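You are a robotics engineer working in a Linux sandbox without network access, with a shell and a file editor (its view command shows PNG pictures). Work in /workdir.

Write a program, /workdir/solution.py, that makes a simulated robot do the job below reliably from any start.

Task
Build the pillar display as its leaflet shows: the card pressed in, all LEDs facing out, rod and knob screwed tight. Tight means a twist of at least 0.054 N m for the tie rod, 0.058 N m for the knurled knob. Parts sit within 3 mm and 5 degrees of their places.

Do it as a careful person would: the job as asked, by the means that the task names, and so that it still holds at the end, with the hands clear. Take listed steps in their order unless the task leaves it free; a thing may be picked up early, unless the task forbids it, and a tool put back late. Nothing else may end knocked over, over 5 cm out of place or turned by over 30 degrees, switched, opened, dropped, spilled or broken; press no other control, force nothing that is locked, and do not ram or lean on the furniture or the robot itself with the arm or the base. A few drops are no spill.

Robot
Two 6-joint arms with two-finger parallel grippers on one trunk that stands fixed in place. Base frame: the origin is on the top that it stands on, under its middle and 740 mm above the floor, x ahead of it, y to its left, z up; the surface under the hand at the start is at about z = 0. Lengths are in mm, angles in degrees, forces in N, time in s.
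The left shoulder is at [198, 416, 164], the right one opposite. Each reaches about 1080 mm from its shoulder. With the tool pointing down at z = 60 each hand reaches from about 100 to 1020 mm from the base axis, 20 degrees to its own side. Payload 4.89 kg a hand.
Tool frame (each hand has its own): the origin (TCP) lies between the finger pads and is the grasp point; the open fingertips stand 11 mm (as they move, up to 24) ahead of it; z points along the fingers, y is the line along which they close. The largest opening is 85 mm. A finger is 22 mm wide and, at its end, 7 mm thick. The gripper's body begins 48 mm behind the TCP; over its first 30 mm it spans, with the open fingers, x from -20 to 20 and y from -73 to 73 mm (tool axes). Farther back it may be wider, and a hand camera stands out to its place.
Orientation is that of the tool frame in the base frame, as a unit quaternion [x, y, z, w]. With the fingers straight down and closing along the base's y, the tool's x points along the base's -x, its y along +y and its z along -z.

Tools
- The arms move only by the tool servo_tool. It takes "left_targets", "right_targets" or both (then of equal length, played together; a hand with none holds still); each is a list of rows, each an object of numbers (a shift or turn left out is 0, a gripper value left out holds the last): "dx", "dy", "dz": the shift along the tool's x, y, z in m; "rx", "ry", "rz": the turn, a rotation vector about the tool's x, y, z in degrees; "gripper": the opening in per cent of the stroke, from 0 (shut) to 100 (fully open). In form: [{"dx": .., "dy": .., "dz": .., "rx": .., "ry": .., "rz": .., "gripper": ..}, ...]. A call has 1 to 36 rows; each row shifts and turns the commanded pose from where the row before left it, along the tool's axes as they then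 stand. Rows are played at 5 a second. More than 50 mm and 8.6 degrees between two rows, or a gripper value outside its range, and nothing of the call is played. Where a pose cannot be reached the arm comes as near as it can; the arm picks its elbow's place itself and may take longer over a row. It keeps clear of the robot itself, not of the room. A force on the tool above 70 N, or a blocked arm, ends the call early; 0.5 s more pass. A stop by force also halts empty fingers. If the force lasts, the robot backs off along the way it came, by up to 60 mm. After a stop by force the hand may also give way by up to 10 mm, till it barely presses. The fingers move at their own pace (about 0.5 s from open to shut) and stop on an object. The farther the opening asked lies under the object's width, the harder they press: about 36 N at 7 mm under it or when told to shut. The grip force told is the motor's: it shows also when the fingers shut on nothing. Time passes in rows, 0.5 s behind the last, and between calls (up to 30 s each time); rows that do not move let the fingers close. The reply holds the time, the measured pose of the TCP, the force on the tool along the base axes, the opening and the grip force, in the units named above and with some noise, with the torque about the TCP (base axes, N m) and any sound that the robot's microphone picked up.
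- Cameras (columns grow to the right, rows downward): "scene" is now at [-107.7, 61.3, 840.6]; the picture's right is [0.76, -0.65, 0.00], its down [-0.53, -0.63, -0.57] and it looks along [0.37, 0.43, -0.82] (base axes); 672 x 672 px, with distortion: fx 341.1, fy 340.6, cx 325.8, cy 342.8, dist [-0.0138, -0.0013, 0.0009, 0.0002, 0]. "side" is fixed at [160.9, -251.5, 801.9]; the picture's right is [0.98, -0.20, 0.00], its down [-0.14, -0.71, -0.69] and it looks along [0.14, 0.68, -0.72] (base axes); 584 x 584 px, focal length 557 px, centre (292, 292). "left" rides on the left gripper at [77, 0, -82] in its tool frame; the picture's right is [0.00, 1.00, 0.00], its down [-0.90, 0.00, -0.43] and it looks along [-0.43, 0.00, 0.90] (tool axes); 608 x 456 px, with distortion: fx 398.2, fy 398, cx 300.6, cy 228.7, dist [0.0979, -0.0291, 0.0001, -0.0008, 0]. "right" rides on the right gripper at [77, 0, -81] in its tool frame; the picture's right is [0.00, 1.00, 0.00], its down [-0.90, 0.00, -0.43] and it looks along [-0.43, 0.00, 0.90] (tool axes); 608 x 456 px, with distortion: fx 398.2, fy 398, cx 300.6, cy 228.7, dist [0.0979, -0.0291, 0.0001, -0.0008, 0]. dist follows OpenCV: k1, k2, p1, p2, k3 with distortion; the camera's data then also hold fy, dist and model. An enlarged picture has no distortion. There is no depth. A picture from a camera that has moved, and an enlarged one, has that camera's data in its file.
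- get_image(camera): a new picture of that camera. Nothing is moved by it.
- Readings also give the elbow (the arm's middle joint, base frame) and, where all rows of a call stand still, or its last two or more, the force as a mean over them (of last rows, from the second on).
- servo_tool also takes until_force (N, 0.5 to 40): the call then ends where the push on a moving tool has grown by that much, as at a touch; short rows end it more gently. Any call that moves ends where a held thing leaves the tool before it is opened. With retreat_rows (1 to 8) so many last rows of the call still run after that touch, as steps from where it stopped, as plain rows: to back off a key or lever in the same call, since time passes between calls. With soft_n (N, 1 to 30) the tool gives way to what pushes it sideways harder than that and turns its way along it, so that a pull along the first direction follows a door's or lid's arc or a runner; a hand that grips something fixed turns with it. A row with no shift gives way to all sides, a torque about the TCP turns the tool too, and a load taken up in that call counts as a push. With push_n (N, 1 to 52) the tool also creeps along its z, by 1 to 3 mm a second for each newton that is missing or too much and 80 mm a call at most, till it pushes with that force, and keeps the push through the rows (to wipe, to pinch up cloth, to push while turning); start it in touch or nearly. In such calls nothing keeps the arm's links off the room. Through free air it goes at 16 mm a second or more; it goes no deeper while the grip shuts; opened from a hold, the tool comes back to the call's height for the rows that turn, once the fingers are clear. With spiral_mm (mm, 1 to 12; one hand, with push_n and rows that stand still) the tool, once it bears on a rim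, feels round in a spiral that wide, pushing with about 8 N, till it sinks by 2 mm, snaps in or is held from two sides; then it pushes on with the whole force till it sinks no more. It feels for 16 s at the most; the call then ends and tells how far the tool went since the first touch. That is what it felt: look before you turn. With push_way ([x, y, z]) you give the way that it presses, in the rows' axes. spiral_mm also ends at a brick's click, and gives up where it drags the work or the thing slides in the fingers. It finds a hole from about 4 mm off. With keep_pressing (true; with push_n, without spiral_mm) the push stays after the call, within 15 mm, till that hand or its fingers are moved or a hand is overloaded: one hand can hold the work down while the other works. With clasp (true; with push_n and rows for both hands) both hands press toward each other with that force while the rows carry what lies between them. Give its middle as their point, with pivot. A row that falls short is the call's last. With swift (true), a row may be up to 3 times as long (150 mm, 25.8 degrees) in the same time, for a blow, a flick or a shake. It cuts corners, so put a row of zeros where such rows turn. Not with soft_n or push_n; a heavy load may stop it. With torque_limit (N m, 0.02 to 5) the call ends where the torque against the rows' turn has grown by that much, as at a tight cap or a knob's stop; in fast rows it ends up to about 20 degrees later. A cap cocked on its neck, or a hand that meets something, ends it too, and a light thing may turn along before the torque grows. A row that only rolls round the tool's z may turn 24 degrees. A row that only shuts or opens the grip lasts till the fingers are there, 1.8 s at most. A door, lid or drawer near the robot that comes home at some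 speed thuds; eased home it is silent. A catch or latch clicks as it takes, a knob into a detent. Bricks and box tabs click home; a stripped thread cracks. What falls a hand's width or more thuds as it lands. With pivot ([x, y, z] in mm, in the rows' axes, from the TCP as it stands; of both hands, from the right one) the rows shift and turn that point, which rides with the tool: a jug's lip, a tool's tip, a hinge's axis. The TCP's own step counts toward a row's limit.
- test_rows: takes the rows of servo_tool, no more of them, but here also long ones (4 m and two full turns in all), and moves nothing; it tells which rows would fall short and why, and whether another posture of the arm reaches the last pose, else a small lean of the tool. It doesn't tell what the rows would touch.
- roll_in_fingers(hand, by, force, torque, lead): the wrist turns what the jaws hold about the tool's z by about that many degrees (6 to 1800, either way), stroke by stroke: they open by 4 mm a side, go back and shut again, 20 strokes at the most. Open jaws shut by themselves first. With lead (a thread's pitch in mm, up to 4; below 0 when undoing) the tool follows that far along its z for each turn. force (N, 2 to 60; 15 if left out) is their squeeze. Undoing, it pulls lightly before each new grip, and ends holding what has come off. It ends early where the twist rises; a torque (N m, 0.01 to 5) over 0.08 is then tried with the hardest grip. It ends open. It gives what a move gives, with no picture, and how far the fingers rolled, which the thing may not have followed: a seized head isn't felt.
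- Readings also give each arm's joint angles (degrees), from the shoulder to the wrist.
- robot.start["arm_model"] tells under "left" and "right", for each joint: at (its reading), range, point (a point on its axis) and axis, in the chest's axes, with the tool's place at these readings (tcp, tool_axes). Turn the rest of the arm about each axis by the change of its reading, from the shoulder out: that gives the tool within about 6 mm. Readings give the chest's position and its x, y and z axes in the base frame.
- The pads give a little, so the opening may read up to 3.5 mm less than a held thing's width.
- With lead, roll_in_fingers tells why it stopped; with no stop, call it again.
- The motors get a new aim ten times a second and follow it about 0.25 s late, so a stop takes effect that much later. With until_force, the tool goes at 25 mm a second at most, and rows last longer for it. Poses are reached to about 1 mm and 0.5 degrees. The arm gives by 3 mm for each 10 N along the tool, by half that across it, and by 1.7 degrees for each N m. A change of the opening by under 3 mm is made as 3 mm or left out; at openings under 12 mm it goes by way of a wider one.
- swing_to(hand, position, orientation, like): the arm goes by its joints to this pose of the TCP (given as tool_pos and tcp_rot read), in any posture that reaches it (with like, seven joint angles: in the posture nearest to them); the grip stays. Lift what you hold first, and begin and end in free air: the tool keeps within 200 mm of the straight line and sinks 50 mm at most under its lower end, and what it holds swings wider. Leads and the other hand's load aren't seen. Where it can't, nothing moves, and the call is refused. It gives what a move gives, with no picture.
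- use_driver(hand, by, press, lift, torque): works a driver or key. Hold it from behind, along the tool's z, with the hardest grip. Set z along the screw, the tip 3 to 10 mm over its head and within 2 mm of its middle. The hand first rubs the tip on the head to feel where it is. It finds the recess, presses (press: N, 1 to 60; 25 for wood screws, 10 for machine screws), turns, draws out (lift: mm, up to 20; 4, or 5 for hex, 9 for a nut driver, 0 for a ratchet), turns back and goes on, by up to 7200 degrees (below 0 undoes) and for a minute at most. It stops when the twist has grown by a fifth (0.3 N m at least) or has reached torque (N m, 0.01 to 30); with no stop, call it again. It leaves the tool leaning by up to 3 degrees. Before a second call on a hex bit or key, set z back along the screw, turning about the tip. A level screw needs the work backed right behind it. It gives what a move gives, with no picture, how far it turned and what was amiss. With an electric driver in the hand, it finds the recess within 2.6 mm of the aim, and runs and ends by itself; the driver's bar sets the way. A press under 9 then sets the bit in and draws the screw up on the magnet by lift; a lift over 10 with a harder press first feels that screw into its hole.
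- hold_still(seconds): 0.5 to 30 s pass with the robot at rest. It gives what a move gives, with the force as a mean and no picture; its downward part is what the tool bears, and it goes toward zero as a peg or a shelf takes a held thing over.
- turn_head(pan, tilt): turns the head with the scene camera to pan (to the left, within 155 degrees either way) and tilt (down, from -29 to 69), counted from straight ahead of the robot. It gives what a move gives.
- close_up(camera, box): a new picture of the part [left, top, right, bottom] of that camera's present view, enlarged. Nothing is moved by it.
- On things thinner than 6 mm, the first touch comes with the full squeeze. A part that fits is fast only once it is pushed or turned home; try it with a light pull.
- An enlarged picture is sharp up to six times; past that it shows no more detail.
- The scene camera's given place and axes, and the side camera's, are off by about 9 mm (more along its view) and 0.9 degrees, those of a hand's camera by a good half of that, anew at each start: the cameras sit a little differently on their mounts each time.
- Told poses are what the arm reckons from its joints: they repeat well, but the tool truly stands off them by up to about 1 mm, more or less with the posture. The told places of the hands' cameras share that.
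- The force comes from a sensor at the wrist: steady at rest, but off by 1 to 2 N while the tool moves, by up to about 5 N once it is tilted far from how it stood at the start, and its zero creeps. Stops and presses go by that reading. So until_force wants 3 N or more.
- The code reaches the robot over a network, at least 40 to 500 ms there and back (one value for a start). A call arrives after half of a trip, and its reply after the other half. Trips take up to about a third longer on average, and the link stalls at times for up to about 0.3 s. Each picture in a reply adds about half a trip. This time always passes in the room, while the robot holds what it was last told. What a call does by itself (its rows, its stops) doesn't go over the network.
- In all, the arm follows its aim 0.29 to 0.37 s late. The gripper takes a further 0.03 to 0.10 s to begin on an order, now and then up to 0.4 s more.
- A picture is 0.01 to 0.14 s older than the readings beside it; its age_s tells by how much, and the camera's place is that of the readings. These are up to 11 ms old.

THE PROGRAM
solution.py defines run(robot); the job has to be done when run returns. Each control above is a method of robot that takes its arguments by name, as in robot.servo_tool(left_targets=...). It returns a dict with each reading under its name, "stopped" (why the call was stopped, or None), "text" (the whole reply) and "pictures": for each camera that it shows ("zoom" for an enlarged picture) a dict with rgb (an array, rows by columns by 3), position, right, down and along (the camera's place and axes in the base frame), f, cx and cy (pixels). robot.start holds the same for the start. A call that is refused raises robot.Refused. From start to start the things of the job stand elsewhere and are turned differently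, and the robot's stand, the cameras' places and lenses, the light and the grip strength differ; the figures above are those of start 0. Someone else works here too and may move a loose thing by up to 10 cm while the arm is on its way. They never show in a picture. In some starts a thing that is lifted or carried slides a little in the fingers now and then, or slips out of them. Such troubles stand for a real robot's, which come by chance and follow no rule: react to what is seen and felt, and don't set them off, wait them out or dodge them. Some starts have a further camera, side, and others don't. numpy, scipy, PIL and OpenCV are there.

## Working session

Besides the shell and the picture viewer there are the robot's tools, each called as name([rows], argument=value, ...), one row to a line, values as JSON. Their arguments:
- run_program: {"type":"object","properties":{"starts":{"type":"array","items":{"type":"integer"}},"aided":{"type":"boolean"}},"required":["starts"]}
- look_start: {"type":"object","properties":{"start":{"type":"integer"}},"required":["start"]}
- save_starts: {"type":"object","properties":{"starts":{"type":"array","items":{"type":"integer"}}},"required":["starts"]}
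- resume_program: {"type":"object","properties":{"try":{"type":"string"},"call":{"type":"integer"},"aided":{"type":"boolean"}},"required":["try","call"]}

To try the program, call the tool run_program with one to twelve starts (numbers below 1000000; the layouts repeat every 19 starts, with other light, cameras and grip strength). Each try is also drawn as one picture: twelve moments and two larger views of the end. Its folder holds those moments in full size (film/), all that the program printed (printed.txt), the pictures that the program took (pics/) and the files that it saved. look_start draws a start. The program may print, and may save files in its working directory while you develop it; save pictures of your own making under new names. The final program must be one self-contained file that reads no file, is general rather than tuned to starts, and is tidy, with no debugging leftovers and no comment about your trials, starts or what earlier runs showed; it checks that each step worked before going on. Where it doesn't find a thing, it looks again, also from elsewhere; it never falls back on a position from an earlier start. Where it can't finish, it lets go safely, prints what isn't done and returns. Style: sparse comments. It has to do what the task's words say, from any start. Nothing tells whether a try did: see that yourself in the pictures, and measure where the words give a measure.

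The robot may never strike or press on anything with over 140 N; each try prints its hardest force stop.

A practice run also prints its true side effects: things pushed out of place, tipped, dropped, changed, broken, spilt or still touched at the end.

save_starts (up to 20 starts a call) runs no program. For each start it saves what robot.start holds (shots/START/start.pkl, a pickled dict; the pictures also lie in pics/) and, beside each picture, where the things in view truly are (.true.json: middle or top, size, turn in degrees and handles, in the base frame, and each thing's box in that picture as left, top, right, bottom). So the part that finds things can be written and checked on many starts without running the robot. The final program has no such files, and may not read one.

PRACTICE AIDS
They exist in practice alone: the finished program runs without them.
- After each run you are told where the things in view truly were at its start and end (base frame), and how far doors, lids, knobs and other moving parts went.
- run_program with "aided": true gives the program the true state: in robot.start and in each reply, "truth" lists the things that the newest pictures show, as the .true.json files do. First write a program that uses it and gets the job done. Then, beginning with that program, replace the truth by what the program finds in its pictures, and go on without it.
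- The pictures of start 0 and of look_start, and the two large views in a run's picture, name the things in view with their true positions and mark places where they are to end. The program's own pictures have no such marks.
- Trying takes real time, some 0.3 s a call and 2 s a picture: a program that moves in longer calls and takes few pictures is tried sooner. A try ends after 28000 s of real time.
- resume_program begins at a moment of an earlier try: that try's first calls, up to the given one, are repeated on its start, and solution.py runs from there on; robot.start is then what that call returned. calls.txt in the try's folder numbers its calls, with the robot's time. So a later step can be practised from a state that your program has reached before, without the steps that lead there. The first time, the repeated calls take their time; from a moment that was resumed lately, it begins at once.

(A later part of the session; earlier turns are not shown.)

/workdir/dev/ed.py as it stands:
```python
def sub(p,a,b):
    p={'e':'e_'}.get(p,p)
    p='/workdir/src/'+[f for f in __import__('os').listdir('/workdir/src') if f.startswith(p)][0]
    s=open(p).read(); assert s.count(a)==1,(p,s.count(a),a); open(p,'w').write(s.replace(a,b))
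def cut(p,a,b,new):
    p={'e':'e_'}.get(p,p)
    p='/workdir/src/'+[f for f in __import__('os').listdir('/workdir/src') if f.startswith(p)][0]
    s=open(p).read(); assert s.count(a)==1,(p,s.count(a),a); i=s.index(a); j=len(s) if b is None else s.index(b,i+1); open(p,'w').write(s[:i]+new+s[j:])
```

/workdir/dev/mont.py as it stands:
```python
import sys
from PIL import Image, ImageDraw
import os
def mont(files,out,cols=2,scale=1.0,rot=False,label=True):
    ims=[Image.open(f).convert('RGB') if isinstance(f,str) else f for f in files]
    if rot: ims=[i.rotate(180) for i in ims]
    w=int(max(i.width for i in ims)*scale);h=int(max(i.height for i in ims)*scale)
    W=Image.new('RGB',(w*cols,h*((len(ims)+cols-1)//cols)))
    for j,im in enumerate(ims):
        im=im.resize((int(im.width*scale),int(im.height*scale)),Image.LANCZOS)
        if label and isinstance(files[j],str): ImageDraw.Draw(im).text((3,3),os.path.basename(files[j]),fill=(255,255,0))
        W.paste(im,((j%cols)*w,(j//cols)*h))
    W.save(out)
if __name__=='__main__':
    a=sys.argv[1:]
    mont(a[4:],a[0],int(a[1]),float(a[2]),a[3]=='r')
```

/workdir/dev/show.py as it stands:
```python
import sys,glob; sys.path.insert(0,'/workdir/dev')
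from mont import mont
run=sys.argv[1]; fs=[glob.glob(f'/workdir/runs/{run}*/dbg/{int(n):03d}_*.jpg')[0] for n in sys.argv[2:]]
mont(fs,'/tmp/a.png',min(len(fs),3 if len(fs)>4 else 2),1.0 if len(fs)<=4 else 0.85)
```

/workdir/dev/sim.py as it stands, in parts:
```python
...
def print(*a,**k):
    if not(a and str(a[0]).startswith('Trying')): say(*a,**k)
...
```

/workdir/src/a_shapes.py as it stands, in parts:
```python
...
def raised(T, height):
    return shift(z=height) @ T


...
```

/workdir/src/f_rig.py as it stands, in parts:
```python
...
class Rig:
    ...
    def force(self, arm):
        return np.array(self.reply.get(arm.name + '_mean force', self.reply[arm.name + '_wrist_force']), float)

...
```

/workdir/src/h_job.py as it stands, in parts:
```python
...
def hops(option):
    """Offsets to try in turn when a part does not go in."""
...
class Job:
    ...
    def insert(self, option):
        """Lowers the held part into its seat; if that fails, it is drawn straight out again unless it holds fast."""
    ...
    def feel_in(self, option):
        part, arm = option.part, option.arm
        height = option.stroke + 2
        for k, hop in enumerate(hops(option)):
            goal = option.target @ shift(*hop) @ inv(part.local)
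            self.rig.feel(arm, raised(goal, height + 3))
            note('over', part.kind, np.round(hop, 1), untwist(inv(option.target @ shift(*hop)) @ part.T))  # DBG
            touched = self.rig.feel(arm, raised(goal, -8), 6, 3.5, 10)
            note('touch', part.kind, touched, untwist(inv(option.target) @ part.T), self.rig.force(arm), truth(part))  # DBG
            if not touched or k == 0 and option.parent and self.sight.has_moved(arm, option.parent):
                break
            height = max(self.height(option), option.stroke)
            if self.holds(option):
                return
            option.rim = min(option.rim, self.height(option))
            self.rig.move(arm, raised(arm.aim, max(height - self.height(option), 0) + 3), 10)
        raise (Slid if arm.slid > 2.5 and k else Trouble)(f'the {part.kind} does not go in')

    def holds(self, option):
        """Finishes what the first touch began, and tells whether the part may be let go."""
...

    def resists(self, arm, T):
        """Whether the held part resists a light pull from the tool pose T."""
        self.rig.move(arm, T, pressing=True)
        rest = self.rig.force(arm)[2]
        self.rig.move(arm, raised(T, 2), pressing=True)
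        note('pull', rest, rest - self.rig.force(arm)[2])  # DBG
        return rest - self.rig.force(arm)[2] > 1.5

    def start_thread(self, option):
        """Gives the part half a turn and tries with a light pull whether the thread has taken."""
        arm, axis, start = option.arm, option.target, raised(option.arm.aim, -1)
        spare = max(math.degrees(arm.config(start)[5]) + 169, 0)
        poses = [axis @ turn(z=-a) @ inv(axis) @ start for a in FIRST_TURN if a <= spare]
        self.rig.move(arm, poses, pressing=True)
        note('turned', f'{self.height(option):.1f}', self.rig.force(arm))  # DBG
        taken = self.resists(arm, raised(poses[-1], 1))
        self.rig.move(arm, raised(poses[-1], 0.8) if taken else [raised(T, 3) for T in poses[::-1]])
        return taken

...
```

View /tmp/a.png

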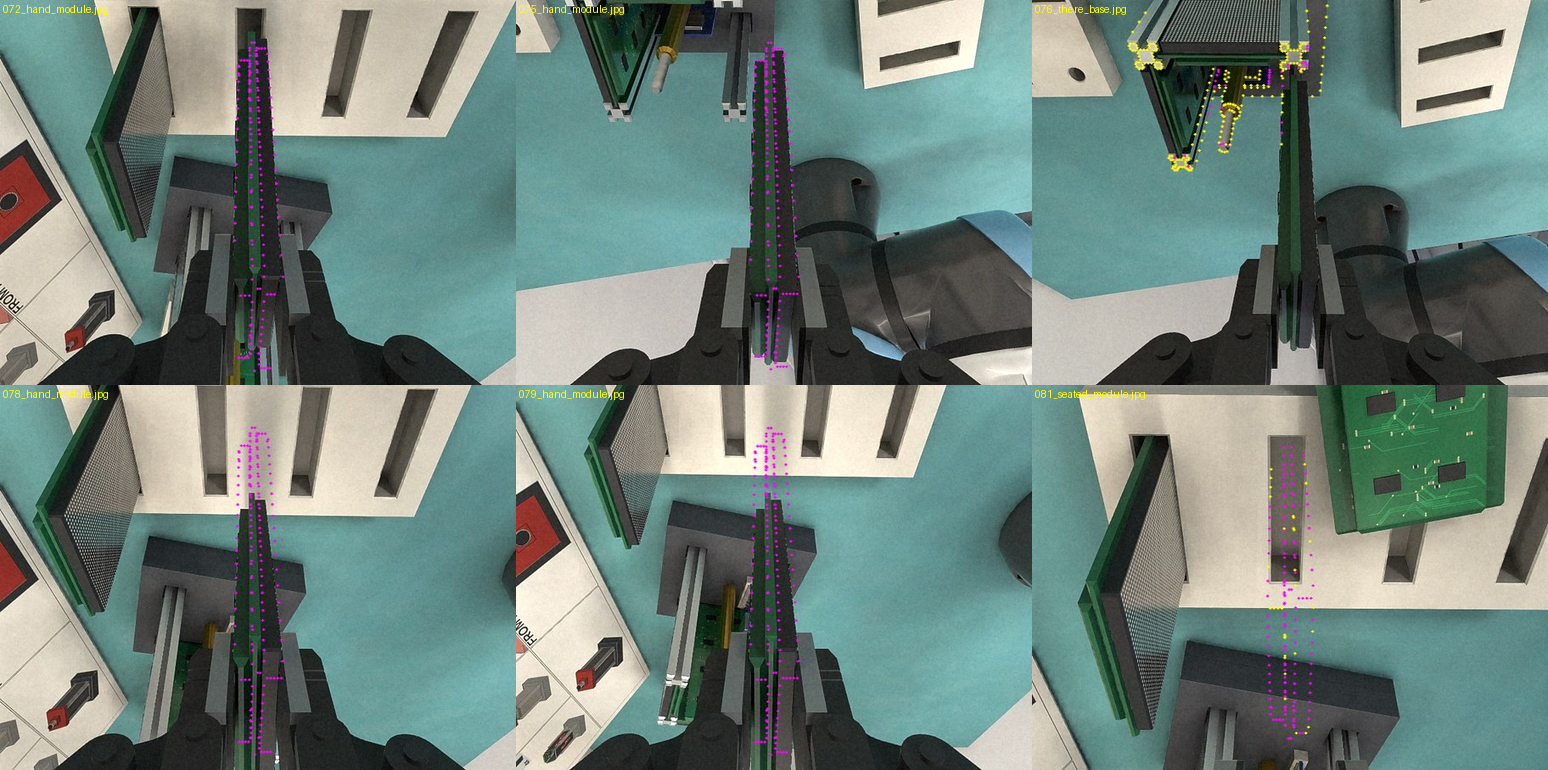

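```bash
cd /workdir; cat src/f_rig.py
```

```text
# ---------------------------------------------------------------- moving

class Dropped(Trouble):
    """The held part has left the fingers."""


class NoWay(Trouble):
    """No free path leads to a pose."""


def between(start, poses, step=44.0, angle=7.5):
    """Poses that lead from start straight through the given ones, in steps no longer than step or angle."""
    found = []
    for last, goal in zip([start, *poses], poses):
        distance, degrees = gap(last, goal)
        count = max(1, math.ceil(max(distance / step, degrees / angle) - 1e-6))
        found += [blend(last, goal, (k + 1) / count) for k in range(count)]
    return found


def rows_along(start, poses, step):
    poses = between(start, poses, step, 8.2)
    steps = [untwist(inv(a) @ b) * (1e-3, 1e-3, 1e-3, 1, 1, 1) for a, b in zip([start] + poses, poses)]
    return [dict(zip(('dx', 'dy', 'dz', 'rx', 'ry', 'rz'), v.tolist())) for v in steps]


def curve(arm, configs, step=44.0, angle=7.5):
    """Poses along the configs, each about a row from the last."""
    poses = []
    for a, b in zip(configs, configs[1:]):
        fine = arm.pose(np.linspace(a, b, 9))
        need = np.array([gap(p, q) for p, q in zip(fine, fine[1:])]).max(0) * 8 / (step, angle)
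        poses += list(arm.pose(np.linspace(a, b, math.ceil(need.max()) + 1))[1:])
    return poses or [arm.pose(configs[-1])]


def leeway(poses, ends, rooms):
    """The room that the poses of a path should have; near its ends, which have these rooms, it may be tight."""
    points = np.array(poses)[:, :3, 3]
    return np.minimum(12, np.min([room - 1 + 0.08 * norm(points - T[:3, 3]) for T, room in zip(ends, rooms)], 0))


def thread_through(nodes, lengths, free):
    """The shortest chain of free legs from the first node to the second, or None; only promising legs are tried."""
    near = lengths <= np.sort(lengths)[:, :24][:, -1:]
    graph, tried = lengths * (near | near.T), {}
    while len(tried) < 400:
        before, chain = dijkstra(graph, indices=1, return_predecessors=True)[1], [0]
        while chain[-1] not in (1, -9999):
            chain.append(before[chain[-1]])
        if chain[-1] < 0:
            break
        for i, j in set(zip(chain, chain[1:])) - tried.keys():
            tried[i, j] = free(np.linspace(nodes[i], nodes[j], 3 + int(12 * lengths[i, j]))).all()
            graph[i, j] = graph[j, i] = graph[i, j] * tried[i, j]
        if all(tried[leg] for leg in zip(chain, chain[1:])):
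            return nodes[chain]


class Rig:
    """The robot: its calls, and paths that keep clear of what is known."""

    def __init__(self, robot):
        self.robot = robot
        self.robot = Spy(robot)  # DBG
        chest = robot.start['chest position']
        self.arms = [Arm(name, np.add(robot.start['arm_model'][name]['point'][0], chest)) for name in ('left', 'right')]
        self.world, self.sounds, self.dice = World(self.arms), '', np.random.default_rng(0)
        self.read(robot.start)
        for arm in self.arms:
            arm.aim = arm.T

    def read(self, reply):
        self.reply = reply
        self.sounds += str(reply.get('heard', ''))
        for arm in self.arms:
            arm.T = shift(*reply[arm.name + '_tool_pos'])
            arm.T[:3, :3] = Rotation.from_quat(reply[arm.name + '_tcp_rot']).as_matrix()
            arm.opening = float(reply[arm.name + '_gripper_width'])
        return reply

    def force(self, arm):
        return np.array(self.reply.get(arm.name + '_mean force', self.reply[arm.name + '_wrist_force']), float)

    def servo(self, arm, rows, **options):
        self.read(self.robot.servo_tool(**{arm.name + '_targets': rows}, **options))
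        trace(self, arm, rows, options)  # DBG
        return self.reply

    def move(self, arm, poses, step=48.0, pressing=False, **options):
        """Moves through the poses. True if it got there, False if a touch that was asked for ended it."""
        poses = np.array(poses).reshape(-1, 4, 4)
        if self.in_the_way(arm, poses) and not self.world.other(arm).shut:
            self.park(self.world.other(arm), [arm.T, *poses[::-2]])
        rows = rows_along(arm.aim, poses, step) + [{}, {}]
        for first in range(0, len(rows), 36):
            stopped = self.servo(arm, rows[first:first + 36], **options)['stopped']
            short = any('out of reach' in key for key in self.reply)
            if stopped or short:
                break
        distance, degrees = gap(poses[-1], arm.T)
        errs(arm, poses[-1], len(rows)) if not stopped else 0  # DBG
        close = distance < 2 and degrees < 1 and not stopped
        pressing = (pressing or norm(self.force(arm)) > 12) and not stopped and not short
        arm.aim = poses[-1] if pressing else blend(poses[-1], arm.T, 0.3 if close else 1)
        if arm.held is not None and (arm.opening < 0.8 or 'left the tool' in (stopped or '')):
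            raise Dropped(f'the {arm.held.kind} left the fingers')
        if short or not stopped and distance > 7 + 0.3 * norm(self.force(arm)):
            self.world.margin = min(self.world.margin + 3 * short, 6)
            stopped = 'it fell short'
        if stopped and 'as was asked' not in stopped:
            self.world.shunned[arm].append(poses[-1])
            raise Trouble(f'the {arm.name} arm did not get there: {stopped}')
        return not stopped

    def grip(self, arm, opening):
        arm.shut = opening == 0
        if arm.shut or abs(opening - arm.opening) > 2:
            self.servo(arm, [{'gripper': min(100.0, opening / 0.852)}])

    def spread(self, arm, opening):
        """Sets the empty fingers to an opening, high up if they have no room for it where they are."""
        now, then = (self.world.room(arm, arm.T, width)[0] for width in (arm.opening, opening))
        note('trouble spread', now, then) if then < min(now, 0) else 0  # DBG
        if then < min(now, 0) and not self.park(arm, [self.world.other(arm).T]):
            raise NoWay(f'the {arm.name} hand has no room to open')
        self.grip(arm, opening)

    def load(self, arm, sag=SAG):
        return arm.held and part_balls(arm.held.shape, arm.held.local, sag)

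    def clearest(self, arm, ways, ends, load):
        """The first way that has room to spare, else the one with most, or None; a way is a path and its fine steps."""
        best, most, tight = None, -np.inf, self.world.room(arm, ends, arm.opening, load=load)
        for path, fine in ways:
            room, need = self.world.room(arm, fine, arm.opening, load=load), leeway(fine, ends, tight)
            if (room >= need).all():
                return path
            if (room >= np.minimum(need, 0)).all() and (room - need).min() > most:
                best, most = path, (room - need).min()
        return best

    def way_up(self, arm, T, sag=SAG):
        """Two poses that lead from T into the open: a step aside from under the robot's joints, and a rise."""
        offsets = [np.zeros(2)] + [d * turn(z=a)[:2, 0] for d in (12, 25, 45, 75) for a in range(0, 360, 45)]
        rise = np.arange(0, max(OVERHEAD + 70 - T[2, 3], 1), 12)
        ways = (([shift(*o) @ T, shift(*o, rise[-1]) @ T],
                 [shift(*f * o) @ T for f in np.arange(0, 1, 0.125)] + [shift(*o, h) @ T for h in rise])
                for o in offsets)
        return self.clearest(arm, ways, [T], self.load(arm, sag))

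    def arcs(self, arm, first, last):
        """Ways between two poses; a long one leads over the top of everything."""
        start, end, heights = arm.config(first), arm.config(last), [None, 0, 490, 580, 650, 720]
        if norm(last[:2, 3] - first[:2, 3]) > 120:
            balls = carried(np.array([first, last]), self.load(arm) if arm.held else hand_balls(arm.opening))
            over = max(np.array([start[2], end[2]]) + OVERHEAD - (balls[..., 2] - balls[..., 3]).min(1))
            heights = [min(over, 720), min(over + 70, 720)] + heights
        for height in heights:
            tops = [np.r_[c[:2], max(height, start[2], end[2]), c[3:]] for c in (start, end) if height is not None]
            for top in tops:
                rise = min(top[2] + arm.WRIST * math.sin(top[3]) - arm.SHOULDER, 720)
                top[1] = min(top[1], arm.WRIST * math.cos(top[3]) + math.sqrt(740 ** 2 - rise ** 2))
            yield curve(arm, [start, *tops, end]), curve(arm, [start, *tops, end], 14, 5)

    def route(self, arm, goal):
        """A free path to the goal, or None."""
        ends, load = [arm.aim, goal], self.load(arm)
        if self.world.room(arm, goal, arm.opening, load=load)[0] < -0.5:
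            return None
        path = self.clearest(arm, self.arcs(arm, *ends), ends, load)
        if path is None and min(T[2, 3] for T in ends) < OVERHEAD + 50:
            out, back = (self.way_up(arm, T) for T in ends)
            tops = out and back and [out[-1], back[-1]]
            path = tops and self.clearest(arm, self.arcs(arm, *tops), tops, load)
            path = path and between(arm.aim, out) + path + between(back[1], [back[0], goal])
        return path

    def roam(self, arm, goal, shy=False):
        """A path by way of random configs, or None; if shy, it keeps clear of the other arm, too."""
        ends, load, other = np.array([arm.aim, goal]), self.load(arm), self.world.other(arm)
        tight, bulk = self.world.room(arm, ends, arm.opening, load=load), other.bulk(other.T[None])[0]
        apart = min(26, ball_gaps(arm.bulk(ends[:1]), bulk)[0] - 0.5)

        def free(configs):
            poses = arm.pose(configs)
            good = self.world.room(arm, poses, arm.opening, load=load) >= np.minimum(leeway(poses, ends, tight), 3)
            return good & (ball_gaps(arm.bulk(poses), bulk) >= apart) if shy else good
        scale, (first, last) = np.array([0.22, 100, 100, 0.3, 0.3, 0.7]), arm.config(ends)
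        if tight[1] < -0.5 or not free(last[None])[0]:
            return None
        lifts = np.outer((0, 25, 50, 90, 150, 250), np.eye(6)[2])
        centres = np.concatenate([first + lifts, last + lifts, np.linspace(first, last, 6) + lifts[-1]])
        spreads = scale * np.geomspace(0.05, 1.5, 60)[:, None, None]
        nodes = centres + self.dice.normal(size=(60, *centres.shape)) * spreads
        nodes = np.concatenate([centres[1:6], centres[7:], *nodes])
        nodes = nodes[(np.abs(nodes[:, [0, 3, 5]]) < (3, 1.3, 3)).all(1) & (nodes[:, 1] > 0)]
        nodes = np.concatenate([[first, last], nodes[free(nodes)]])
        chain = thread_through(nodes, norm((nodes[:, None] - nodes) / scale), free)
        return None if chain is None else curve(arm, chain)

    def arm_gap(self, arm, poses, others):
        """For each pose of the other arm, its least distance from this arm at any of the poses."""
        return ball_gaps(self.world.other(arm).bulk(np.array(others)), arm.bulk(np.array(poses)).reshape(-1, 4))

    def in_the_way(self, arm, path):
        """Whether the other arm stands too near a path of this one."""
        other = [self.world.other(arm).T]
        return self.arm_gap(arm, path, other)[0] < min(25, self.arm_gap(arm, [arm.T], other)[0] - 1)

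    def stances(self, arm, poses):
        """Poses high up at which an arm is away from poses of the other one, the best first."""
        heading, (low, high) = arm.config(arm.T)[0], self.world.swing(arm)
        stances = [(r, z, 0) for r in (300, 420, 540, 660) for z in (640, 760)] + [(260, 860, -1), (420, 860, -1)]
        spots = np.array([(h, *stance, 0, 0) for stance in stances
                          for h in np.clip(np.r_[heading, np.radians(np.arange(-120, 121, 10))], low, high)])
        spots = np.unique(spots, axis=0)
        parked = arm.pose(spots)
        apart = np.array([self.arm_gap(arm, [T], poses).min() for T in parked])
        cost = np.maximum(150 - apart, 0) + 25 * np.abs(spots[:, 0] - heading) + np.abs(spots[:, 1] - 420) / 20
        cost += np.maximum(-parked[:, 0, 3], 0) / 4
        cost[(self.world.room(arm, parked, 85, load=self.load(arm)) < 5)
             | (apart < min(30, self.arm_gap(arm, [arm.T], poses).min() + 5))] = np.inf
        return [parked[k] for k in np.argsort(cost)[:16] if cost[k] < np.inf]

    def park(self, arm, poses, in_turn=False):
        """Takes an arm away from poses of the other one; in turn, the other may first have to make way."""
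        best, stances = None, self.stances(arm, poses)
        for path in filter(None, itertools.chain((self.route(arm, T) for T in stances),
                                                 (self.roam(arm, T, True) for T in stances[::8]))):
            if not self.in_the_way(arm, path):
                return self.move(arm, path)
            best = best or path
        if best and in_turn and self.park(self.world.other(arm), [arm.T] + best[::-2]):
            return self.park(arm, poses[1:])

    def clear_path(self, arm, goal, effort):
        """A free path, or None. With some effort the arms make way for each other, with more they roam."""
        for attempt in range(3):
            path = self.route(arm, goal) or effort > 1 and self.roam(arm, goal)
            if not path or not self.in_the_way(arm, path):
                return path
            if not (effort and attempt < 2 and self.park(self.world.other(arm), [arm.T] + path[::-2], True)):
                return effort > 1 and self.roam(arm, goal, True)

    def travel(self, arm, goal, effort=2):
        """Goes to the goal by a free path, and backs off if it meets something there."""
        path = self.clear_path(arm, goal, effort)
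        if path:
            steps = list(zip([arm.aim] + path, path))[-2:] if goal[2, 3] < 300 else []
            back = ([arm.aim] + path)[:-6:-1]
            self.move(arm, path[:len(path) - len(steps)] + [blend(a, b, f) for a, b in steps for f in (0.34, 0.67, 1)])
            if norm(self.force(arm)) < 12:
                return
            self.move(arm, back, 25)
        self.world.shunned[arm].append(goal)
        raise NoWay(f'the {arm.name} arm has no free path')

    def feel(self, arm, goal, force=6.0, step=4.0, slack=0.0):
        """Goes toward the goal; True if it meets something twice at one place, or once within slack of the goal."""
        last = None
        for _ in range(5):
            if self.move(arm, goal, step, until_force=force):
                return False
            if gap(goal, arm.T)[0] < slack or last is not None and gap(last, arm.T)[0] < 1:
                break
            last = arm.T
        return True

    def view(self, arm, tool, rgb=np.zeros((456, 608, 3), np.uint8), f=HAND_FOCAL, centre=HAND_CENTRE):
        """The view from the hand at a tool pose; without a picture it tells what could be seen from there."""
        other = self.world.other(arm)
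        screens = [(tool, finger_boxes(arm.opening) + [[-2], [2]])]
        if arm.held is not None:
            screens.append((tool @ arm.held.local, arm.held.shape.screens))
        balls = [arm.links(tool[None])[1][0, :19], other.links(other.T[None])[1][0], arm.column, other.column]
        return View(rgb, f, centre, tool @ MOUNT, arm, screens, np.concatenate(balls))

    def enlarged(self, camera, edges):
        picture = self.robot.close_up(camera=camera, box=edges)['pictures']['zoom']
        T = shift(*picture['position'])
        T[:3, :3] = Rotation.from_matrix(np.transpose([picture[k] for k in ('right', 'down', 'along')])).as_matrix()
        return picture['rgb'], picture['f'], (picture['cx'], picture['cy']), T

    def picture(self, arm, points=None, margin=12.0):
        """A picture from the hand, enlarged to the points if there are any."""
        low, size = np.zeros(2), HAND_SIZE
        if points is not None:
            uv = np.clip(self.view(arm, arm.T).project(points), 0, HAND_SIZE)
            size = HAND_SIZE * np.clip(((np.ptp(uv, axis=0) + 2 * margin) / HAND_SIZE).max(), 0.2, 1)
            low = np.clip((uv.min(0) + uv.max(0) - size) / 2, 0, HAND_SIZE - size)
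        rgb, f, centre, camera = self.enlarged(arm.name, np.r_[low, np.minimum(low + size, HAND_SIZE)].round().tolist())
        tool = camera @ inv(MOUNT)
        tool[:3, 3] = arm.T[:3, 3]
        return self.view(arm, tool, rgb, f, centre)

    def head_pictures(self, pan, centres):
        """The whole view from the head, and enlarged pictures of the table round the centres."""
        self.read(self.robot.turn_head(pan=pan, tilt=62))
        size = np.array(self.robot.start['pictures']['scene']['rgb'].shape[1::-1])
        views = [View(*self.enlarged('scene', [0, 0, *size.tolist()]))]
        for x, y in centres:
            uv = views[0].project(lattice((x - 220, x + 220), (y - 220, y + 220), (0,))) / views[0].rgb.shape[1::-1]
            edges = np.clip([uv.min(0), uv.max(0)], 0, 1) * size
            views.append(View(*self.enlarged('scene', edges.ravel().round().tolist())))
        return views
```

```bash
cd /workdir; cat > /tmp/hops.py <<'E'
import glob,re,sys
kind=sys.argv[1]
lo=int(sys.argv[2])
for f in sorted(glob.glob('/workdir/runs/*/log.txt')):
    n=int(f.split('/')[3][:3])
    if n<lo: continue
    seq=[];out=[]
    for l in open(f):
        w=l.split()
        if len(w)<3: continue
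        if w[1]=='over' and w[2]==kind:
            hop=re.findall(r'\[([^\]]*)\]',l)[0].split()
            hop=tuple(float(x) for x in hop)
            if hop==(0,0) and seq: out.append(seq);seq=[]
            cur=hop
        if w[1]=='touch' and w[2]==kind:
            v=[float(x) for x in re.findall(r'\[([^\]]*)\]',l)[0].split()]
            seq.append((round(v[0],1),round(v[1],1),round(v[2],1)))
    if seq: out.append(seq)
    print(f.split('/')[3], len(out), [s for s in out if len(s)>1 or len(sys.argv)>3])
E
python3 /tmp/hops.py module 25 | cut -c1-330
```

```text
026_start9 0 []
027_start8 1 [[(0.9, 0.0, 0.0), (0.6, -1.1, -0.3), (-1.3, 0.0, 121.3), (1.9, -0.1, 0.5), (-0.5, -0.3, -0.2)]]
027_start9 0 []
029_start0 0 []
029_start12 0 []
029_start15 0 []
029_start9 0 []
030_start0 0 []
030_start12 1 [[(0.3, -0.3, -0.1), (0.7, -0.8, 0.0), (0.4, -0.1, -0.1), (0.3, -0.1, -0.1)]]
030_start15 1 [[(1.0, 0.3, 0.6), (0.6, 0.0, 1.0), (0.1, -0.2, 3.5), (0.5, -0.9, 3.6)]]
030_start9 1 [[(1.4, 0.1, 119.6), (0.3, -0.5, -1.0), (-0.2, -0.4, 1.1), (0.4, -0.7, -0.7), (-0.2, -0.1, 123.0), (1.7, -0.4, 3.3)]]
032_start38 1 [[(0.6, -0.9, 0.3), (-0.6, -0.5, -0.1), (-0.6, -0.4, -4.2), (0.6, 0.0, -0.4)]]
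032_start39 0 []
032_start40 1 [[(-0.7, -0.9, -0.5), (-0.1, -0.5, 1.2), (-0.6, -1.1, -0.8), (-0.0, -0.3, 0.8)]]
032_start41 1 [[(0.3, -0.5, 0.2), (-0.1, -0.5, -0.0), (0.5, -0.2, 0.5)]]
032_start42 0 []
032_start43 1 [[(0.2, -0.5, -0.3), (-0.3, -0.2, 0.8), (0.7, -0.7, -0.4), (0.3, 0.1, 0.8)]]
034_start45 0 []
034_start47 0 []
034_start51 0 []
034_start52 0 []
035_start44 1 [[(1.0, -0.8, 0.8), (0.6, -0.8, 0.3), (0.5, -0.3, 1.1), (0.5, -0.4, -0.1)]]
035_start48 1 [[(0.1, -0.8, 1.8), (-0.2, 0.3, 25.8), (1.4, 0.2, 25.6), (-1.2, -0.6, 25.8), (3.3, 0.2, 25.2), (-3.6, 0.3, 25.7), (-0.2, 1.4, 25.6), (1.4, 3.5, 25.3), (-1.1, 2.4, 25.4), (2.8, 2.7, 25.0), (-3.1, 2.8, 25.6), (0.3, -1.0, 25.1), (1.8, -2.7, 24.7), (-1.7, -2.8, 25.3), (3.4, -3.0, 24.6), (-3.6, -2.7, 25.2), (-0.0, 0.3, 
036_start49 0 []
036_start54 0 []
036_start55 0 []
036_start56 0 []
037_start49 0 []
037_start54 0 []
037_start55 0 []
037_start56 0 []
038_start58 0 []
038_start64 1 [[(0.6, -0.3, -0.3), (-0.3, -0.7, 0.8), (-0.6, -0.8, 0.2), (0.9, -0.5, 0.8)]]
038_start68 1 [[(0.5, -0.3, 1.0), (0.4, -1.1, 1.3), (-0.1, -0.2, 0.5), (0.3, -0.4, 1.7)]]
038_start70 1 [[(1.5, -1.1, -0.4), (-0.9, -0.7, 0.4), (0.3, -0.5, 0.1), (-0.7, -0.7, 0.5)]]
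038_start71 1 [[(0.0, -0.4, 125.2), (2.5, -0.1, 5.7), (0.1, 0.2, 0.9), (-0.4, -0.6, 0.1), (-0.7, 0.6, 7.5)]]
038_start73 0 []
038_start74 1 [[(-0.5, -1.0, -0.5), (1.5, -0.4, 0.6), (-0.2, -0.9, -0.8), (0.5, -0.2, 1.0)]]
038_start75 1 [[(0.6, -0.2, 0.3), (-0.8, -1.3, -0.1), (0.4, -0.1, 0.7), (0.7, 0.1, 0.2)]]
039_start64 0 []
039_start73 0 []
039_start75 0 []
040_start58 4 []
040_start64 4 [[(0.8, -0.8, 126.2), (0.9, 0.2, 126.4), (-1.0, -0.4, 125.8), (2.4, 0.4, 126.4), (-2.7, -0.4, 7.7)]]
040_start68 4 []
040_start71 4 []
040_start73 4 []
040_start78 4 []
040_start79 0 []
040_start80 0 []
040_start81 4 []
041_start71 0 []
042_start71 0 []
042_start78 0 []
042_start80 0 []
042_start96 0 []
042_start98 0 []
043_start58 0 []
043_start68 1 []
043_start71 5 []
043_start78 0 []
043_start79 0 []
043_start80 1 []
044_start100 9 [[(-0.9, -0.3, 121.0), (2.1, -0.3, 0.3)]]
044_start101 4 []
044_start102 4 [[(1.2, 0.6, 120.5), (0.3, -0.7, -0.1)]]
044_start103 4 [[(-0.7, 0.5, 121.3), (1.9, -0.2, -0.2)]]
044_start104 4 []
045_start58 4 []
045_start68 4 []
045_start71 10 [[(-0.1, -0.3, 120.0), (1.4, 0.7, 120.3), (-1.7, 0.2, 120.2), (3.3, -0.3, 120.3), (-3.2, -0.4, 120.0), (-0.3, 2.5, 120.3), (1.9, 3.1, 120.2), (-2.0, 2.1, 120.0), (3.5, 2.5, 120.3), (-3.1, 3.1, 119.8), (-0.8, -2.5, 120.3), (1.9, -2.5, 120.3), (-1.7, -3.1, 120.0), (3.3, -2.0, 120.1), (-3.0, -2.0, 120.0)], [(0.1, 0.2
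045_start78 0 []
045_start79 7 [[(-0.2, 0.5, 24.1), (0.2, 2.6, 0.7)], [(-0.3, 0.4, 126.7), (1.7, -0.1, 126.8), (-1.5, -0.2, 7.5)]]
048_start78 0 []
049_start78 4 []
050_start105 4 [[(-1.7, -0.2, 122.9), (2.9, 0.3, 1.9)]]
050_start106 4 []
050_start107 4 []
050_start108 4 [[(-1.0, 0.4, 120.0), (1.3, 0.1, 119.5), (-2.3, 0.0, 119.4), (4.5, -0.4, 0.5)]]
050_start109 4 []
051_start110 4 []
051_start111 4 [[(0.0, -0.4, 122.9), (2.0, -0.3, 1.8)]]
051_start112 4 []
051_start113 8 [[(0.1, -0.2, 122.1), (1.4, 0.0, 120.6), (-1.5, -0.3, 120.2), (4.0, 0.8, 117.9), (-3.4, 0.2, 117.9), (4.6, -0.6, 115.5), (-4.9, -0.3, 117.0), (-0.6, 2.5, 115.3), (0.3, -2.7, 114.4), (1.5, 3.3, 114.0), (1.7, -2.9, 113.3), (-1.5, 2.7, 114.1), (-1.6, -3.3, 114.1)]]
051_start114 4 [[(1.1, -0.2, 119.9), (1.6, 0.5, 120.4), (-3.0, -0.7, 0.8)]]
051_start115 4 [[(0.2, 1.6, 120.2), (0.5, -1.4, -0.7)]]
```

```bash
cd /workdir; python3 /tmp/hops.py knob 40 all | grep -v " 0 \[\]" | cut -c1-260; python3 /tmp/hops.py rod 44 all | grep -v " 0 \[\]" | cut -c1-200;  python3 /tmp/hops.py cap 44 all | grep -v " 0 \[\]" | cut -c1-200; grep -n "class Option" -A22 src/c_plan.py
```

```text
040_start64 1 [[(-0.0, -0.2, 6.0)]]
040_start68 2 [[(0.3, -0.9, 0.1)], [(-0.5, 0.1, 6.6)]]
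040_start73 1 [[(0.3, -0.3, 6.8)]]
040_start81 1 [[(0.1, 0.7, 6.7)]]
044_start100 1 [[(0.1, 0.4, 7.3)]]
044_start101 2 [[(0.3, 0.1, 1.0)], [(-0.1, -0.5, 6.7)]]
044_start102 1 [[(0.1, -0.3, 5.7)]]
044_start103 1 [[(-0.7, -0.0, 5.3)]]
044_start104 1 [[(0.5, -0.4, 6.3)]]
045_start58 1 [[(-0.2, -0.0, 7.1)]]
045_start68 1 [[(0.4, 0.3, 6.4)]]
045_start71 1 [[(0.4, -0.2, 7.5)]]
045_start79 1 [[(0.3, 0.3, 5.4)]]
049_start78 1 [[(0.1, -0.3, 5.6)]]
050_start105 1 [[(-0.1, -0.3, 4.4)]]
050_start106 2 [[(-0.3, 0.5, -0.3)], [(-0.0, -0.1, 6.1)]]
050_start107 2 [[(-0.4, -0.7, 1.8)], [(0.4, -0.1, 9.5), (1.0, -0.1, 6.4)]]
050_start108 1 [[(0.5, -0.2, 7.2)]]
050_start109 1 [[(-0.4, -0.1, 9.0), (1.2, -0.4, 9.6), (-1.5, -0.2, 9.5), (-0.1, 1.2, 6.0)]]
051_start110 1 [[(-0.2, -0.6, 5.2)]]
051_start111 1 [[(0.0, -0.1, 9.6), (1.9, 0.1, 10.3), (-2.0, 0.6, 10.2), (-1.5, 1.5, 10.2), (-0.8, -1.4, 6.6)]]
051_start112 1 [[(-0.1, -0.3, 8.2), (2.1, 0.1, 8.9), (-0.8, -0.4, 8.6), (-0.1, 0.5, 5.3)]]
051_start113 2 [[(0.2, 0.2, 6.1)], [(0.5, 0.3, 5.8)]]
051_start114 1 [[(-0.1, 0.4, 7.2)]]
051_start115 2 [[(-0.5, -0.4, 0.1)], [(0.2, 0.6, 5.2)]]
044_start100 1 [[(-0.1, -0.4, 6.6)]]
044_start101 1 [[(0.8, -0.7, 6.5)]]
044_start102 1 [[(0.3, 0.1, 6.5)]]
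044_start103 1 [[(0.2, 0.5, 5.6)]]
044_start104 1 [[(-0.1, 0.4, 6.2)]]
045_start58 2 [[(-0.5, 0.3, 2.6)], [(0.4, 0.4, 6.5)]]
045_start68 1 [[(-0.1, -0.3, 7.3)]]
045_start71 1 [[(0.2, 0.5, 6.4)]]
045_start79 1 [[(-0.6, 0.1, 7.1)]]
049_start78 2 [[(-0.9, -0.6, 1.3)], [(0.0, 0.6, 6.2)]]
050_start105 1 [[(-0.4, 0.2, 7.0)]]
050_start106 2 [[(-1.1, 1.2, 1.8)], [(0.1, -0.0, 7.2)]]
050_start107 1 [[(-0.0, -0.7, 6.7)]]
050_start108 1 [[(0.4, -0.3, 6.8)]]
050_start109 1 [[(0.3, 0.3, 7.2)]]
051_start110 1 [[(-0.0, -0.9, 6.0)]]
051_start111 1 [[(0.1, 0.5, 6.5)]]
051_start112 1 [[(0.1, 0.1, 6.7)]]
051_start113 1 [[(-0.5, 0.1, 6.6)]]
051_start114 1 [[(-0.1, -0.4, 7.3)]]
051_start115 1 [[(-0.2, 0.2, 6.3)]]
044_start100 1 [[(0.3, -0.2, -0.1)]]
044_start101 1 [[(0.4, 0.0, -1.4)]]
044_start102 1 [[(-0.1, 0.3, -0.1)]]
044_start103 1 [[(-1.0, 0.1, 0.1)]]
044_start104 1 [[(0.1, -0.8, -0.6)]]
045_start58 1 [[(-0.1, 0.7, -2.1)]]
045_start68 1 [[(0.3, -0.3, -0.1)]]
045_start71 1 [[(-0.7, -0.6, -0.5)]]
045_start79 1 [[(0.3, -0.0, 0.4)]]
049_start78 1 [[(0.7, -0.4, -0.8)]]
050_start105 1 [[(0.6, -0.4, 1.3)]]
050_start106 1 [[(-0.5, 0.5, 1.6)]]
050_start107 1 [[(-0.0, -0.4, -0.6)]]
050_start108 1 [[(-0.4, -0.6, -2.5)]]
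050_start109 1 [[(-0.6, 0.3, -0.4)]]
051_start110 1 [[(0.1, -0.5, -0.2)]]
051_start111 1 [[(0.8, 0.1, -1.0)]]
051_start112 1 [[(-0.9, -0.7, 0.3)]]
051_start113 1 [[(0.1, 0.6, 0.1)]]
051_start114 1 [[(0.7, -0.5, -1.8)]]
051_start115 1 [[(-0.2, -0.1, -0.8)]]
73:class Option:
74-    """An arm and a grasp that take a part to a seat on a parent, or to a place on the table."""
75-
76-    def __init__(self, cost, part, arm, grasp, parent, seat):
77-        self.cost, self.part, self.arm, self.grasp, self.parent, self.seat = cost, part, arm, grasp, parent, seat
78-        self.stroke = stroke_of(part, parent)
79-        self.rim = self.stroke - 1  # the least height at which the part has stood beside its seat
80-
81-    @property
82-    def target(self):
83-        return self.seat if self.parent is None else self.parent.T @ self.seat
84-
85-
86-def rises(top):
87-    return sorted({0, 15, 30, 45, 60, top})
88-
89-
90-def crowding(room):
91-    return np.where(room < 0, np.inf, np.maximum(8 - room, 0) ** 2 / 12)
92-
93-
94-def cheapest(options):
95-    return min(filter(None, options), key=lambda o: o.cost, default=None)
```

```bash
cd /workdir; for r in 051_start109 050_start109 051_start111 051_start112 050_start107 051_start110; do [ -f runs/$r/log.txt ] && { echo $r; grep -n "choose knob" -A40 runs/$r/log.txt | cut -d- -f2- | grep -v " roll " | cut -c1-150; }; done
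```

```text
050_start109
172:804 choose knob left 5.6 base [  0.   0. 174.] 28 0
811 look knob 0.52 n=128 s=0.55 [-15.64  15.69   0.     0.     0.     0.  ] #89
811 orient knob 0 0.94 0.94
811 trouble the knob stands otherwise than it was thought to
176:811 choose knob left 5.2 base [  0.   0. 174.] 28 0
814 look knob 0.80 n=128 s=0.84 [0.48 0.03 0.   0.   0.   0.  ] #90
819 pin knob 0.00 [-0.72  0.67  0.55 -0.45 -0.29  0.  ]  n=142 s=0.86 [-0.72  0.67  0.55 -0.45 -0.29  0.  ] #91
825 seize knob False 28.1 [-0.64 -0.48 -0.04 -0.27 -0.24 -0.03] [0.07 0.28 1.11]
828 hand knob 1 [ 0.    0.01 -0.58 -0.    0.    0.  ]  n=101 s=0.00 [0. 0. 0. 0. 0. 0.] #92
834 look base 0.67 n=199 s=0.67 [ 0.73  0.28 -0.43  0.    0.    0.18] #93
834 hand knob 1 [-0.   -0.    0.01 -0.   -0.   -0.  ]  n=102 s=0.00 [0. 0. 0. 0. 0. 0.] #94
840 over knob [0 0] [-0.35 -0.16 14.5  -0.02 -0.1   0.27]
843 touch knob True [-0.41 -0.09  9.   -0.06 -0.21 -0.35] [0.6 0.5 1.2] 
843 there base n=156 s=0.83 [-0.53 -0.8   0.02 -0.24  0.11 -0.07] #95
849 turned 8.3 [0.32 0.4  0.38]
852 pull 0.24 0.10999999999999999
860 over knob [1.8 0. ] [-0.68  0.03 12.3   0.04  0.36  0.27]
863 touch knob True [ 1.24 -0.36  9.6   0.04  0.36  0.27] [0.5 0.2 1.4] 
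868 turned 9.8 [-0.89  0.25  3.4 ]
872 pull 0.16 -0.07999999999999999
880 over knob [-1.8  0. ] [ 0.32 -0.28 12.4   0.04 -0.25  0.02]
883 touch knob True [-1.48 -0.18  9.5   0.04 -0.25  0.02] [ 0.4 -0.1  1. ] 
889 turned 8.2 [0.3  0.33 0.12]
892 pull -0.01 -0.04
900 over knob [-0.9  1.6] [-0.55 -0.28 12.3  -0.07  0.41  0.17]
903 touch knob True [-0.07  1.24  6.   -0.26  0.23  0.27] [ 1.1 -0.3  1.1] 
909 turned 5.8 [-0.39  6.71  4.2 ]
912 pull 1.69 5.199999999999999
051_start111
173:742 choose knob right 3.3 base [  0.   0. 174.] 28 0
748 look knob 0.85 n=130 s=0.90 [ 2.72 12.11  0.    0.    0.    0.  ] #88
748 orient knob 0 0.92 0.92
752 pin knob 0.00 [-0.61  0.02  0.45  0.67 -0.23  0.  ]  n=142 s=0.86 [-0.61  0.02  0.45  0.67 -0.23  0.  ] #89
758 seize knob False 27.9 [-0.21  0.03  0.16  0.2  -0.06  0.03] [ 0.4  -0.19  0.28]
760 hand knob 1 [ 0.01 -0.01 -0.07  0.    0.   -0.  ]  n=97 s=0.00 [0. 0. 0. 0. 0. 0.] #90
765 look base 0.51 n=206 s=0.64 [ 0.38  0.04 -0.62  0.    0.    0.07] #91
765 hand knob 1 [ 0.   -0.   -0.03 -0.   -0.   -0.  ]  n=96 s=0.00 [0. 0. 0. 0. 0. 0.] #92
770 over knob [0 0] [-0.04  0.22 14.16 -0.26 -0.2  -0.21]
772 touch knob True [ 0.01 -0.07  9.56 -0.26 -0.2  -0.21] [ 0.7 -0.3  0.4] 
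772 there base n=175 s=0.69 [-0.86  0.2   0.73 -0.02  0.3  -0.14] #93
778 turned 8.1 [ 1.23 -0.34 -0.67]
781 pull -1.15 -0.34999999999999987
789 over knob [1.8 0. ] [ 0.09  0.22 12.56 -0.01  0.06  0.01]
791 touch knob True [ 1.91  0.12 10.26 -0.01  0.06  0.01] [ 0.6 -0.2  0.1] 
797 turned 9.8 [4.71 1.02 2.25]
800 pull 0.67 1.3900000000000001
808 over knob [-1.8  0. ] [-0.47  0.6  13.26  0.09  0.11  0.16]
810 touch knob True [-1.96  0.56 10.16  0.09  0.11  0.16] [ 0.3 -0.4  0.6] 
816 turned 10.2 [ 1.07 -0.81  2.85]
818 pull 0.28 1.05
827 over knob [-0.9  1.6] [-0.59 -0.12 13.66  0.09 -0.14 -0.1 ]
829 touch knob True [-1.51  1.54 10.16  0.09 -0.14 -0.1 ] [ 0.4 -0.2  0.5] 
835 turned 9.9 [ 0.97 -0.84  2.96]
837 pull 0.08 0.8999999999999999
846 over knob [-0.9 -1.6] [-0.03 -0.07 13.76 -0.16 -0.15 -0.1 ]
848 touch knob True [-0.81 -1.36  6.56  0.15 -0.24 -0.1 ] [1.  0.2 0.6] 
854 turned 6.3 [ 0.71 -0.42  2.25]
856 pull -0.34 5.95
051_start112
171:698 choose knob left 3.8 base [  0.   0. 174.] 28 0
706 look knob 0.89 n=128 s=0.92 [-10.84  11.7    0.     0.     0.     0.  ] #88
706 orient knob 0 0.90 0.90
706 trouble the knob stands otherwise than it was thought to
175:706 choose knob left 3.8 base [  0.   0. 174.] 28 0
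709 look knob 0.82 n=128 s=0.87 [-0.49 -0.44  0.    0.    0.    0.  ] #89
713 pin knob 0.00 [0.48 0.89 0.24 0.12 0.05 0.  ]  n=142 s=0.86 [0.48 0.89 0.24 0.12 0.05 0.  ] #90
718 seize knob False 27.9 [ 0.06  0.15  0.46  0.1   0.18 -0.03] [0.34 0.08 1.16]
720 hand knob 1 [ 0.   -0.01 -0.5  -0.   -0.    0.  ]  n=97 s=0.00 [0. 0. 0. 0. 0. 0.] #91
725 look base 0.61 n=201 s=0.61 [0.64 0.62 0.23 0.   0.   0.16] #92
725 hand knob 1 [ 0.  0. -0. -0. -0.  0.]  n=97 s=0.00 [0. 0. 0. 0. 0. 0.] #93
730 over knob [0 0] [-0.01  0.06 13.41 -0.22 -0.18  0.12]
733 touch knob True [-0.12 -0.28  8.21 -0.22 -0.18  0.12] [ 0.1 -0.5 -0.3] 
733 there base n=164 s=0.83 [-0.84 -1.07 -0.05 -0.26  0.3  -0.13] #94
738 turned 7.3 [-0.69 -0.9   0.12]
741 pull -0.42 -0.8899999999999999
749 over knob [1.8 0. ] [ 0.18  0.25 12.41  0.3   0.28  0.  ]
751 touch knob True [2.07 0.13 8.91 0.21 0.2  0.  ] [ 0.9 -0.8  1. ] 
756 turned 9.1 [ 1.07 -1.35  3.06]
759 pull 0.37 -0.08000000000000002
767 over knob [-1.8  0. ] [ 0.74 -0.3  11.91 -0.05 -0.19  0.12]
769 touch knob True [-0.85 -0.39  8.61 -0.05 -0.19  0.12] [0.1 0.  1.4] 
774 turned 7.2 [ 0.59 -0.53  0.48]
777 pull 0.54 0.31000000000000005
785 over knob [-0.9  1.6] [ 0.01 -0.21 12.11 -0.13 -0.1   0.  ]
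788 touch knob True [-0.14  0.47  5.31 -0.29 -0.09  0.12] [ 1.7 -1.1  0.9] 
793 turned 4.8 [-1.74 -3.48  0.84]
795 pull 0.98 5.35
050_start107
195:830 choose knob left 5.5 None [465. 744.   0.] 28 20
842 look knob 0.81 n=140 s=0.84 [1.26 1.96 0.   0.   0.   0.  ] #94
842 orient knob 0 0.79 0.79
857 pin knob 0.00 [ 1.27  0.57  0.44 -0.08  0.5   0.  ]  n=160 s=0.94 [ 1.27  0.57  0.44 -0.08  0.5   0.  ] #95
863 seize knob False 28.1 [-0.95 -0.3   0.15  0.04  0.01  0.01] [-0.3   0.34  0.22]
865 hand knob 1 [-0.01  0.    1.21  0.   -0.   -0.  ]  n=102 s=0.00 [0. 0. 0. 0. 0. 0.] #96
875 hand knob 1 [-0.   -0.   -0.03 -0.    0.    0.  ]  n=101 s=0.00 [0. 0. 0. 0. 0. 0.] #97
880 over knob [0 0] [-0.43 -0.73  5.71 -0.42  0.37  0.02]
882 touch knob True [-0.36 -0.66  1.81 -0.42  0.37  0.02] [0.7 0.  2.9] 
885 seated knob  n=160 s=0.91 [ 0.49 -0.84  1.14 -0.1   0.71  0.  ] #98
205:885 choose knob left 3.3 base [  0.   0. 174.] 28 0
890 look knob 0.89 n=132 s=0.93 [-1.01 -0.8   0.    0.    0.    0.  ] #99
895 pin knob 0.00 [ 0.34 -0.11  0.63  0.    0.38 -0.  ]  n=156 s=0.89 [ 0.34 -0.11  0.63  0.    0.38  0.  ] #100
901 seize knob False 28.1 [-0.06  0.1  -0.13 -0.13 -0.06  0.13] [-0.01  0.3   0.8 ]
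904 hand knob 1 [ 0.   -0.   -0.49 -0.    0.    0.  ]  n=111 s=0.00 [0. 0. 0. 0. 0. 0.] #101
909 look base 0.47 n=201 s=0.54 [-0.16 -0.62 -0.67  0.    0.   -0.05] #102
909 hand knob 1 [-0.   -0.    0.11  0.   -0.   -0.  ]  n=111 s=0.00 [0. 0. 0. 0. 0. 0.] #103
915 over knob [0 0] [ 0.22 -0.25 13.92 -0.14 -0.02  0.01]
918 touch knob True [ 0.36 -0.08  9.52 -0.16 -0.14  0.01] [-0.7 -0.5  1.4] 
918 there base n=164 s=0.92 [ 0.35  0.98  0.44  0.26 -0.24 -0.06] #104
923 turned 8.5 [0.19 0.55 0.52]
926 pull 0.48 0.16999999999999998
935 over knob [1.8 0. ] [-0.72  0.17 13.02 -0.03 -0.05 -0.1 ]
938 touch knob True [ 1.03 -0.05  6.42  0.    0.06 -0.1 ] [-0.2 -0.1  1.8] 
943 turned 6.1 [0.19 0.16 3.43]
946 pull 1.1 5.76
051_start110
187:807 choose knob left 3.6 base [  0.   0. 174.] 28 0
813 look knob 0.92 n=130 s=0.94 [-7.57  4.94  0.    0.    0.    0.  ] #95
813 orient knob 0 0.94 0.94
817 pin knob 0.00 [-0.12 -0.25  0.48  0.74 -0.25  0.  ]  n=142 s=0.90 [-0.12 -0.25  0.48  0.74 -0.25  0.  ] #96
823 seize knob False 28.0 [-0.38  0.04 -0.47  0.16 -0.11 -0.18] [-0.14  0.51 -0.33]
826 hand knob 1 [0.02 0.01 1.3  0.   0.   0.  ]  n=94 s=0.00 [0. 0. 0. 0. 0. 0.] #97
830 look base 0.67 n=252 s=0.75 [-0.39 -0.41 -0.01  0.    0.    0.18] #98
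830 hand knob 1 [-0.   -0.   -1.82  0.    0.   -0.  ]  n=95 s=0.00 [0. 0. 0. 0. 0. 0.] #99
833 hand knob 2 [-0.   -0.   -1.87  0.    0.   -0.  ]  n=95 s=0.00 [0. 0. 0. 0. 0. 0.] #100
838 over knob [0 0] [-0.29 -0.24 14.01 -0.15 -0.1   0.1 ]
841 touch knob True [-0.16 -0.58  5.21 -0.15 -0.1   0.1 ] [ 1.  -0.4 -0.2] 
841 there base n=144 s=0.86 [ 0.24  0.88 -0.83  0.18 -0.14  0.06] #101
846 turned 4.8 [ 2.35 -2.68  2.34]
849 pull -0.25 5.26
```

```bash
cd /workdir; python3 - <<'E'
import glob,re,collections
d=collections.defaultdict(list)
for f in sorted(glob.glob('/workdir/runs/*/log.txt')):
    n=int(f.split('/')[3][:3])
    if n<38: continue
    kind=None
    for l in open(f):
        w=l.split()
        if len(w)<3: continue
        if w[1] in('touch','seize'): kind=w[2]
        if w[1]=='pull':
            try: d[kind].append(round(float(w[3]),1))
            except: print(l)
for k,v in d.items(): print(k,sorted(v))
E
```

```text
rod [2.7, 3.1, 4.5, 4.6, 4.6, 4.7, 4.8, 4.9, 4.9, 5.0, 5.2, 5.2, 5.2, 5.2, 5.3, 5.4, 5.4, 5.7, 5.7, 5.7, 5.8, 5.8, 5.8, 5.8, 5.8, 5.8, 5.9, 6.0, 6.0, 6.0, 6.1, 6.1, 6.1, 6.1, 6.2, 6.2, 6.2, 6.3, 6.3]
knob [-0.9, -0.3, -0.1, -0.1, -0.0, 0.1, 0.2, 0.3, 0.6, 0.9, 1.1, 1.4, 4.1, 4.2, 4.6, 4.8, 4.8, 4.9, 5.0, 5.0, 5.0, 5.1, 5.2, 5.2, 5.2, 5.2, 5.3, 5.3, 5.3, 5.5, 5.6, 5.6, 5.8, 5.8, 5.8, 5.8, 5.9, 6.0, 6.0, 6.2, 6.2, 6.3]
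card [-0.3, -0.1, 0.0, 0.0, 0.0, 0.0, 0.1, 0.1, 0.2, 0.3, 0.3, 0.3, 0.3, 0.4, 0.4, 0.5, 0.5, 0.5, 0.6, 0.6, 0.6, 0.6, 0.7, 0.7, 0.7, 0.8, 0.9, 0.9, 1.0, 1.0, 1.0, 1.1, 1.2, 1.4, 1.5, 1.6, 1.7, 1.8, 2.0, 2.4, 4.6, 5.7]
```

```bash
cd /workdir; python3 - <<'E'
import sys; sys.path.insert(0,'dev')
from ed import *
sub('h',"""        height = option.stroke + 2
        for k, hop in enumerate(hops(option)):""","""        height, heights = option.stroke + 2, []
        for k, hop in enumerate(hops(option)):""")
sub('h',"""            height = max(self.height(option), option.stroke)
            if self.holds(option):
                return
""","""            heights.append(self.height(option))
            height = max(heights[-1], option.stroke)
            if self.holds(option):
                return
            if part.kind == 'module' and heights[-1] < heights[0] - 1.5:  # it is swinging in the fingers
                break
""")
sub('h',"""    def resists(self, arm, T):""","""    def resists(self, arm, T, force=1.5):""")
sub('h',"""        return rest - self.rig.force(arm)[2] > 1.5""","""        return rest - self.rig.force(arm)[2] > force""")
sub('h',"""taken = self.resists(arm, raised(poses[-1], 1))""","""taken = self.resists(arm, raised(poses[-1], 1), 2.3)""")
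E
python3 dev/show.py 051_start113 91 92 93 99; ls runs/051_start113/dbg | sed -n 180,204p
```

```text
090_hand_module.pkl
091_seated_module.jpg
091_seated_module.pkl
092_far_module.jpg
092_far_module.pkl
093_near_module.jpg
093_near_module.pkl
094_far_module.jpg
094_far_module.pkl
095_near_module.jpg
095_near_module.pkl
096_far_module.jpg
096_far_module.pkl
097_near_module.jpg
097_near_module.pkl
098_far_module.jpg
098_far_module.pkl
099_near_module.jpg
099_near_module.pkl
100_pin2_module.jpg
100_pin2_module.pkl
101_hand_module.jpg
101_hand_module.pkl
102_look_base.jpg
102_look_base.pkl
```

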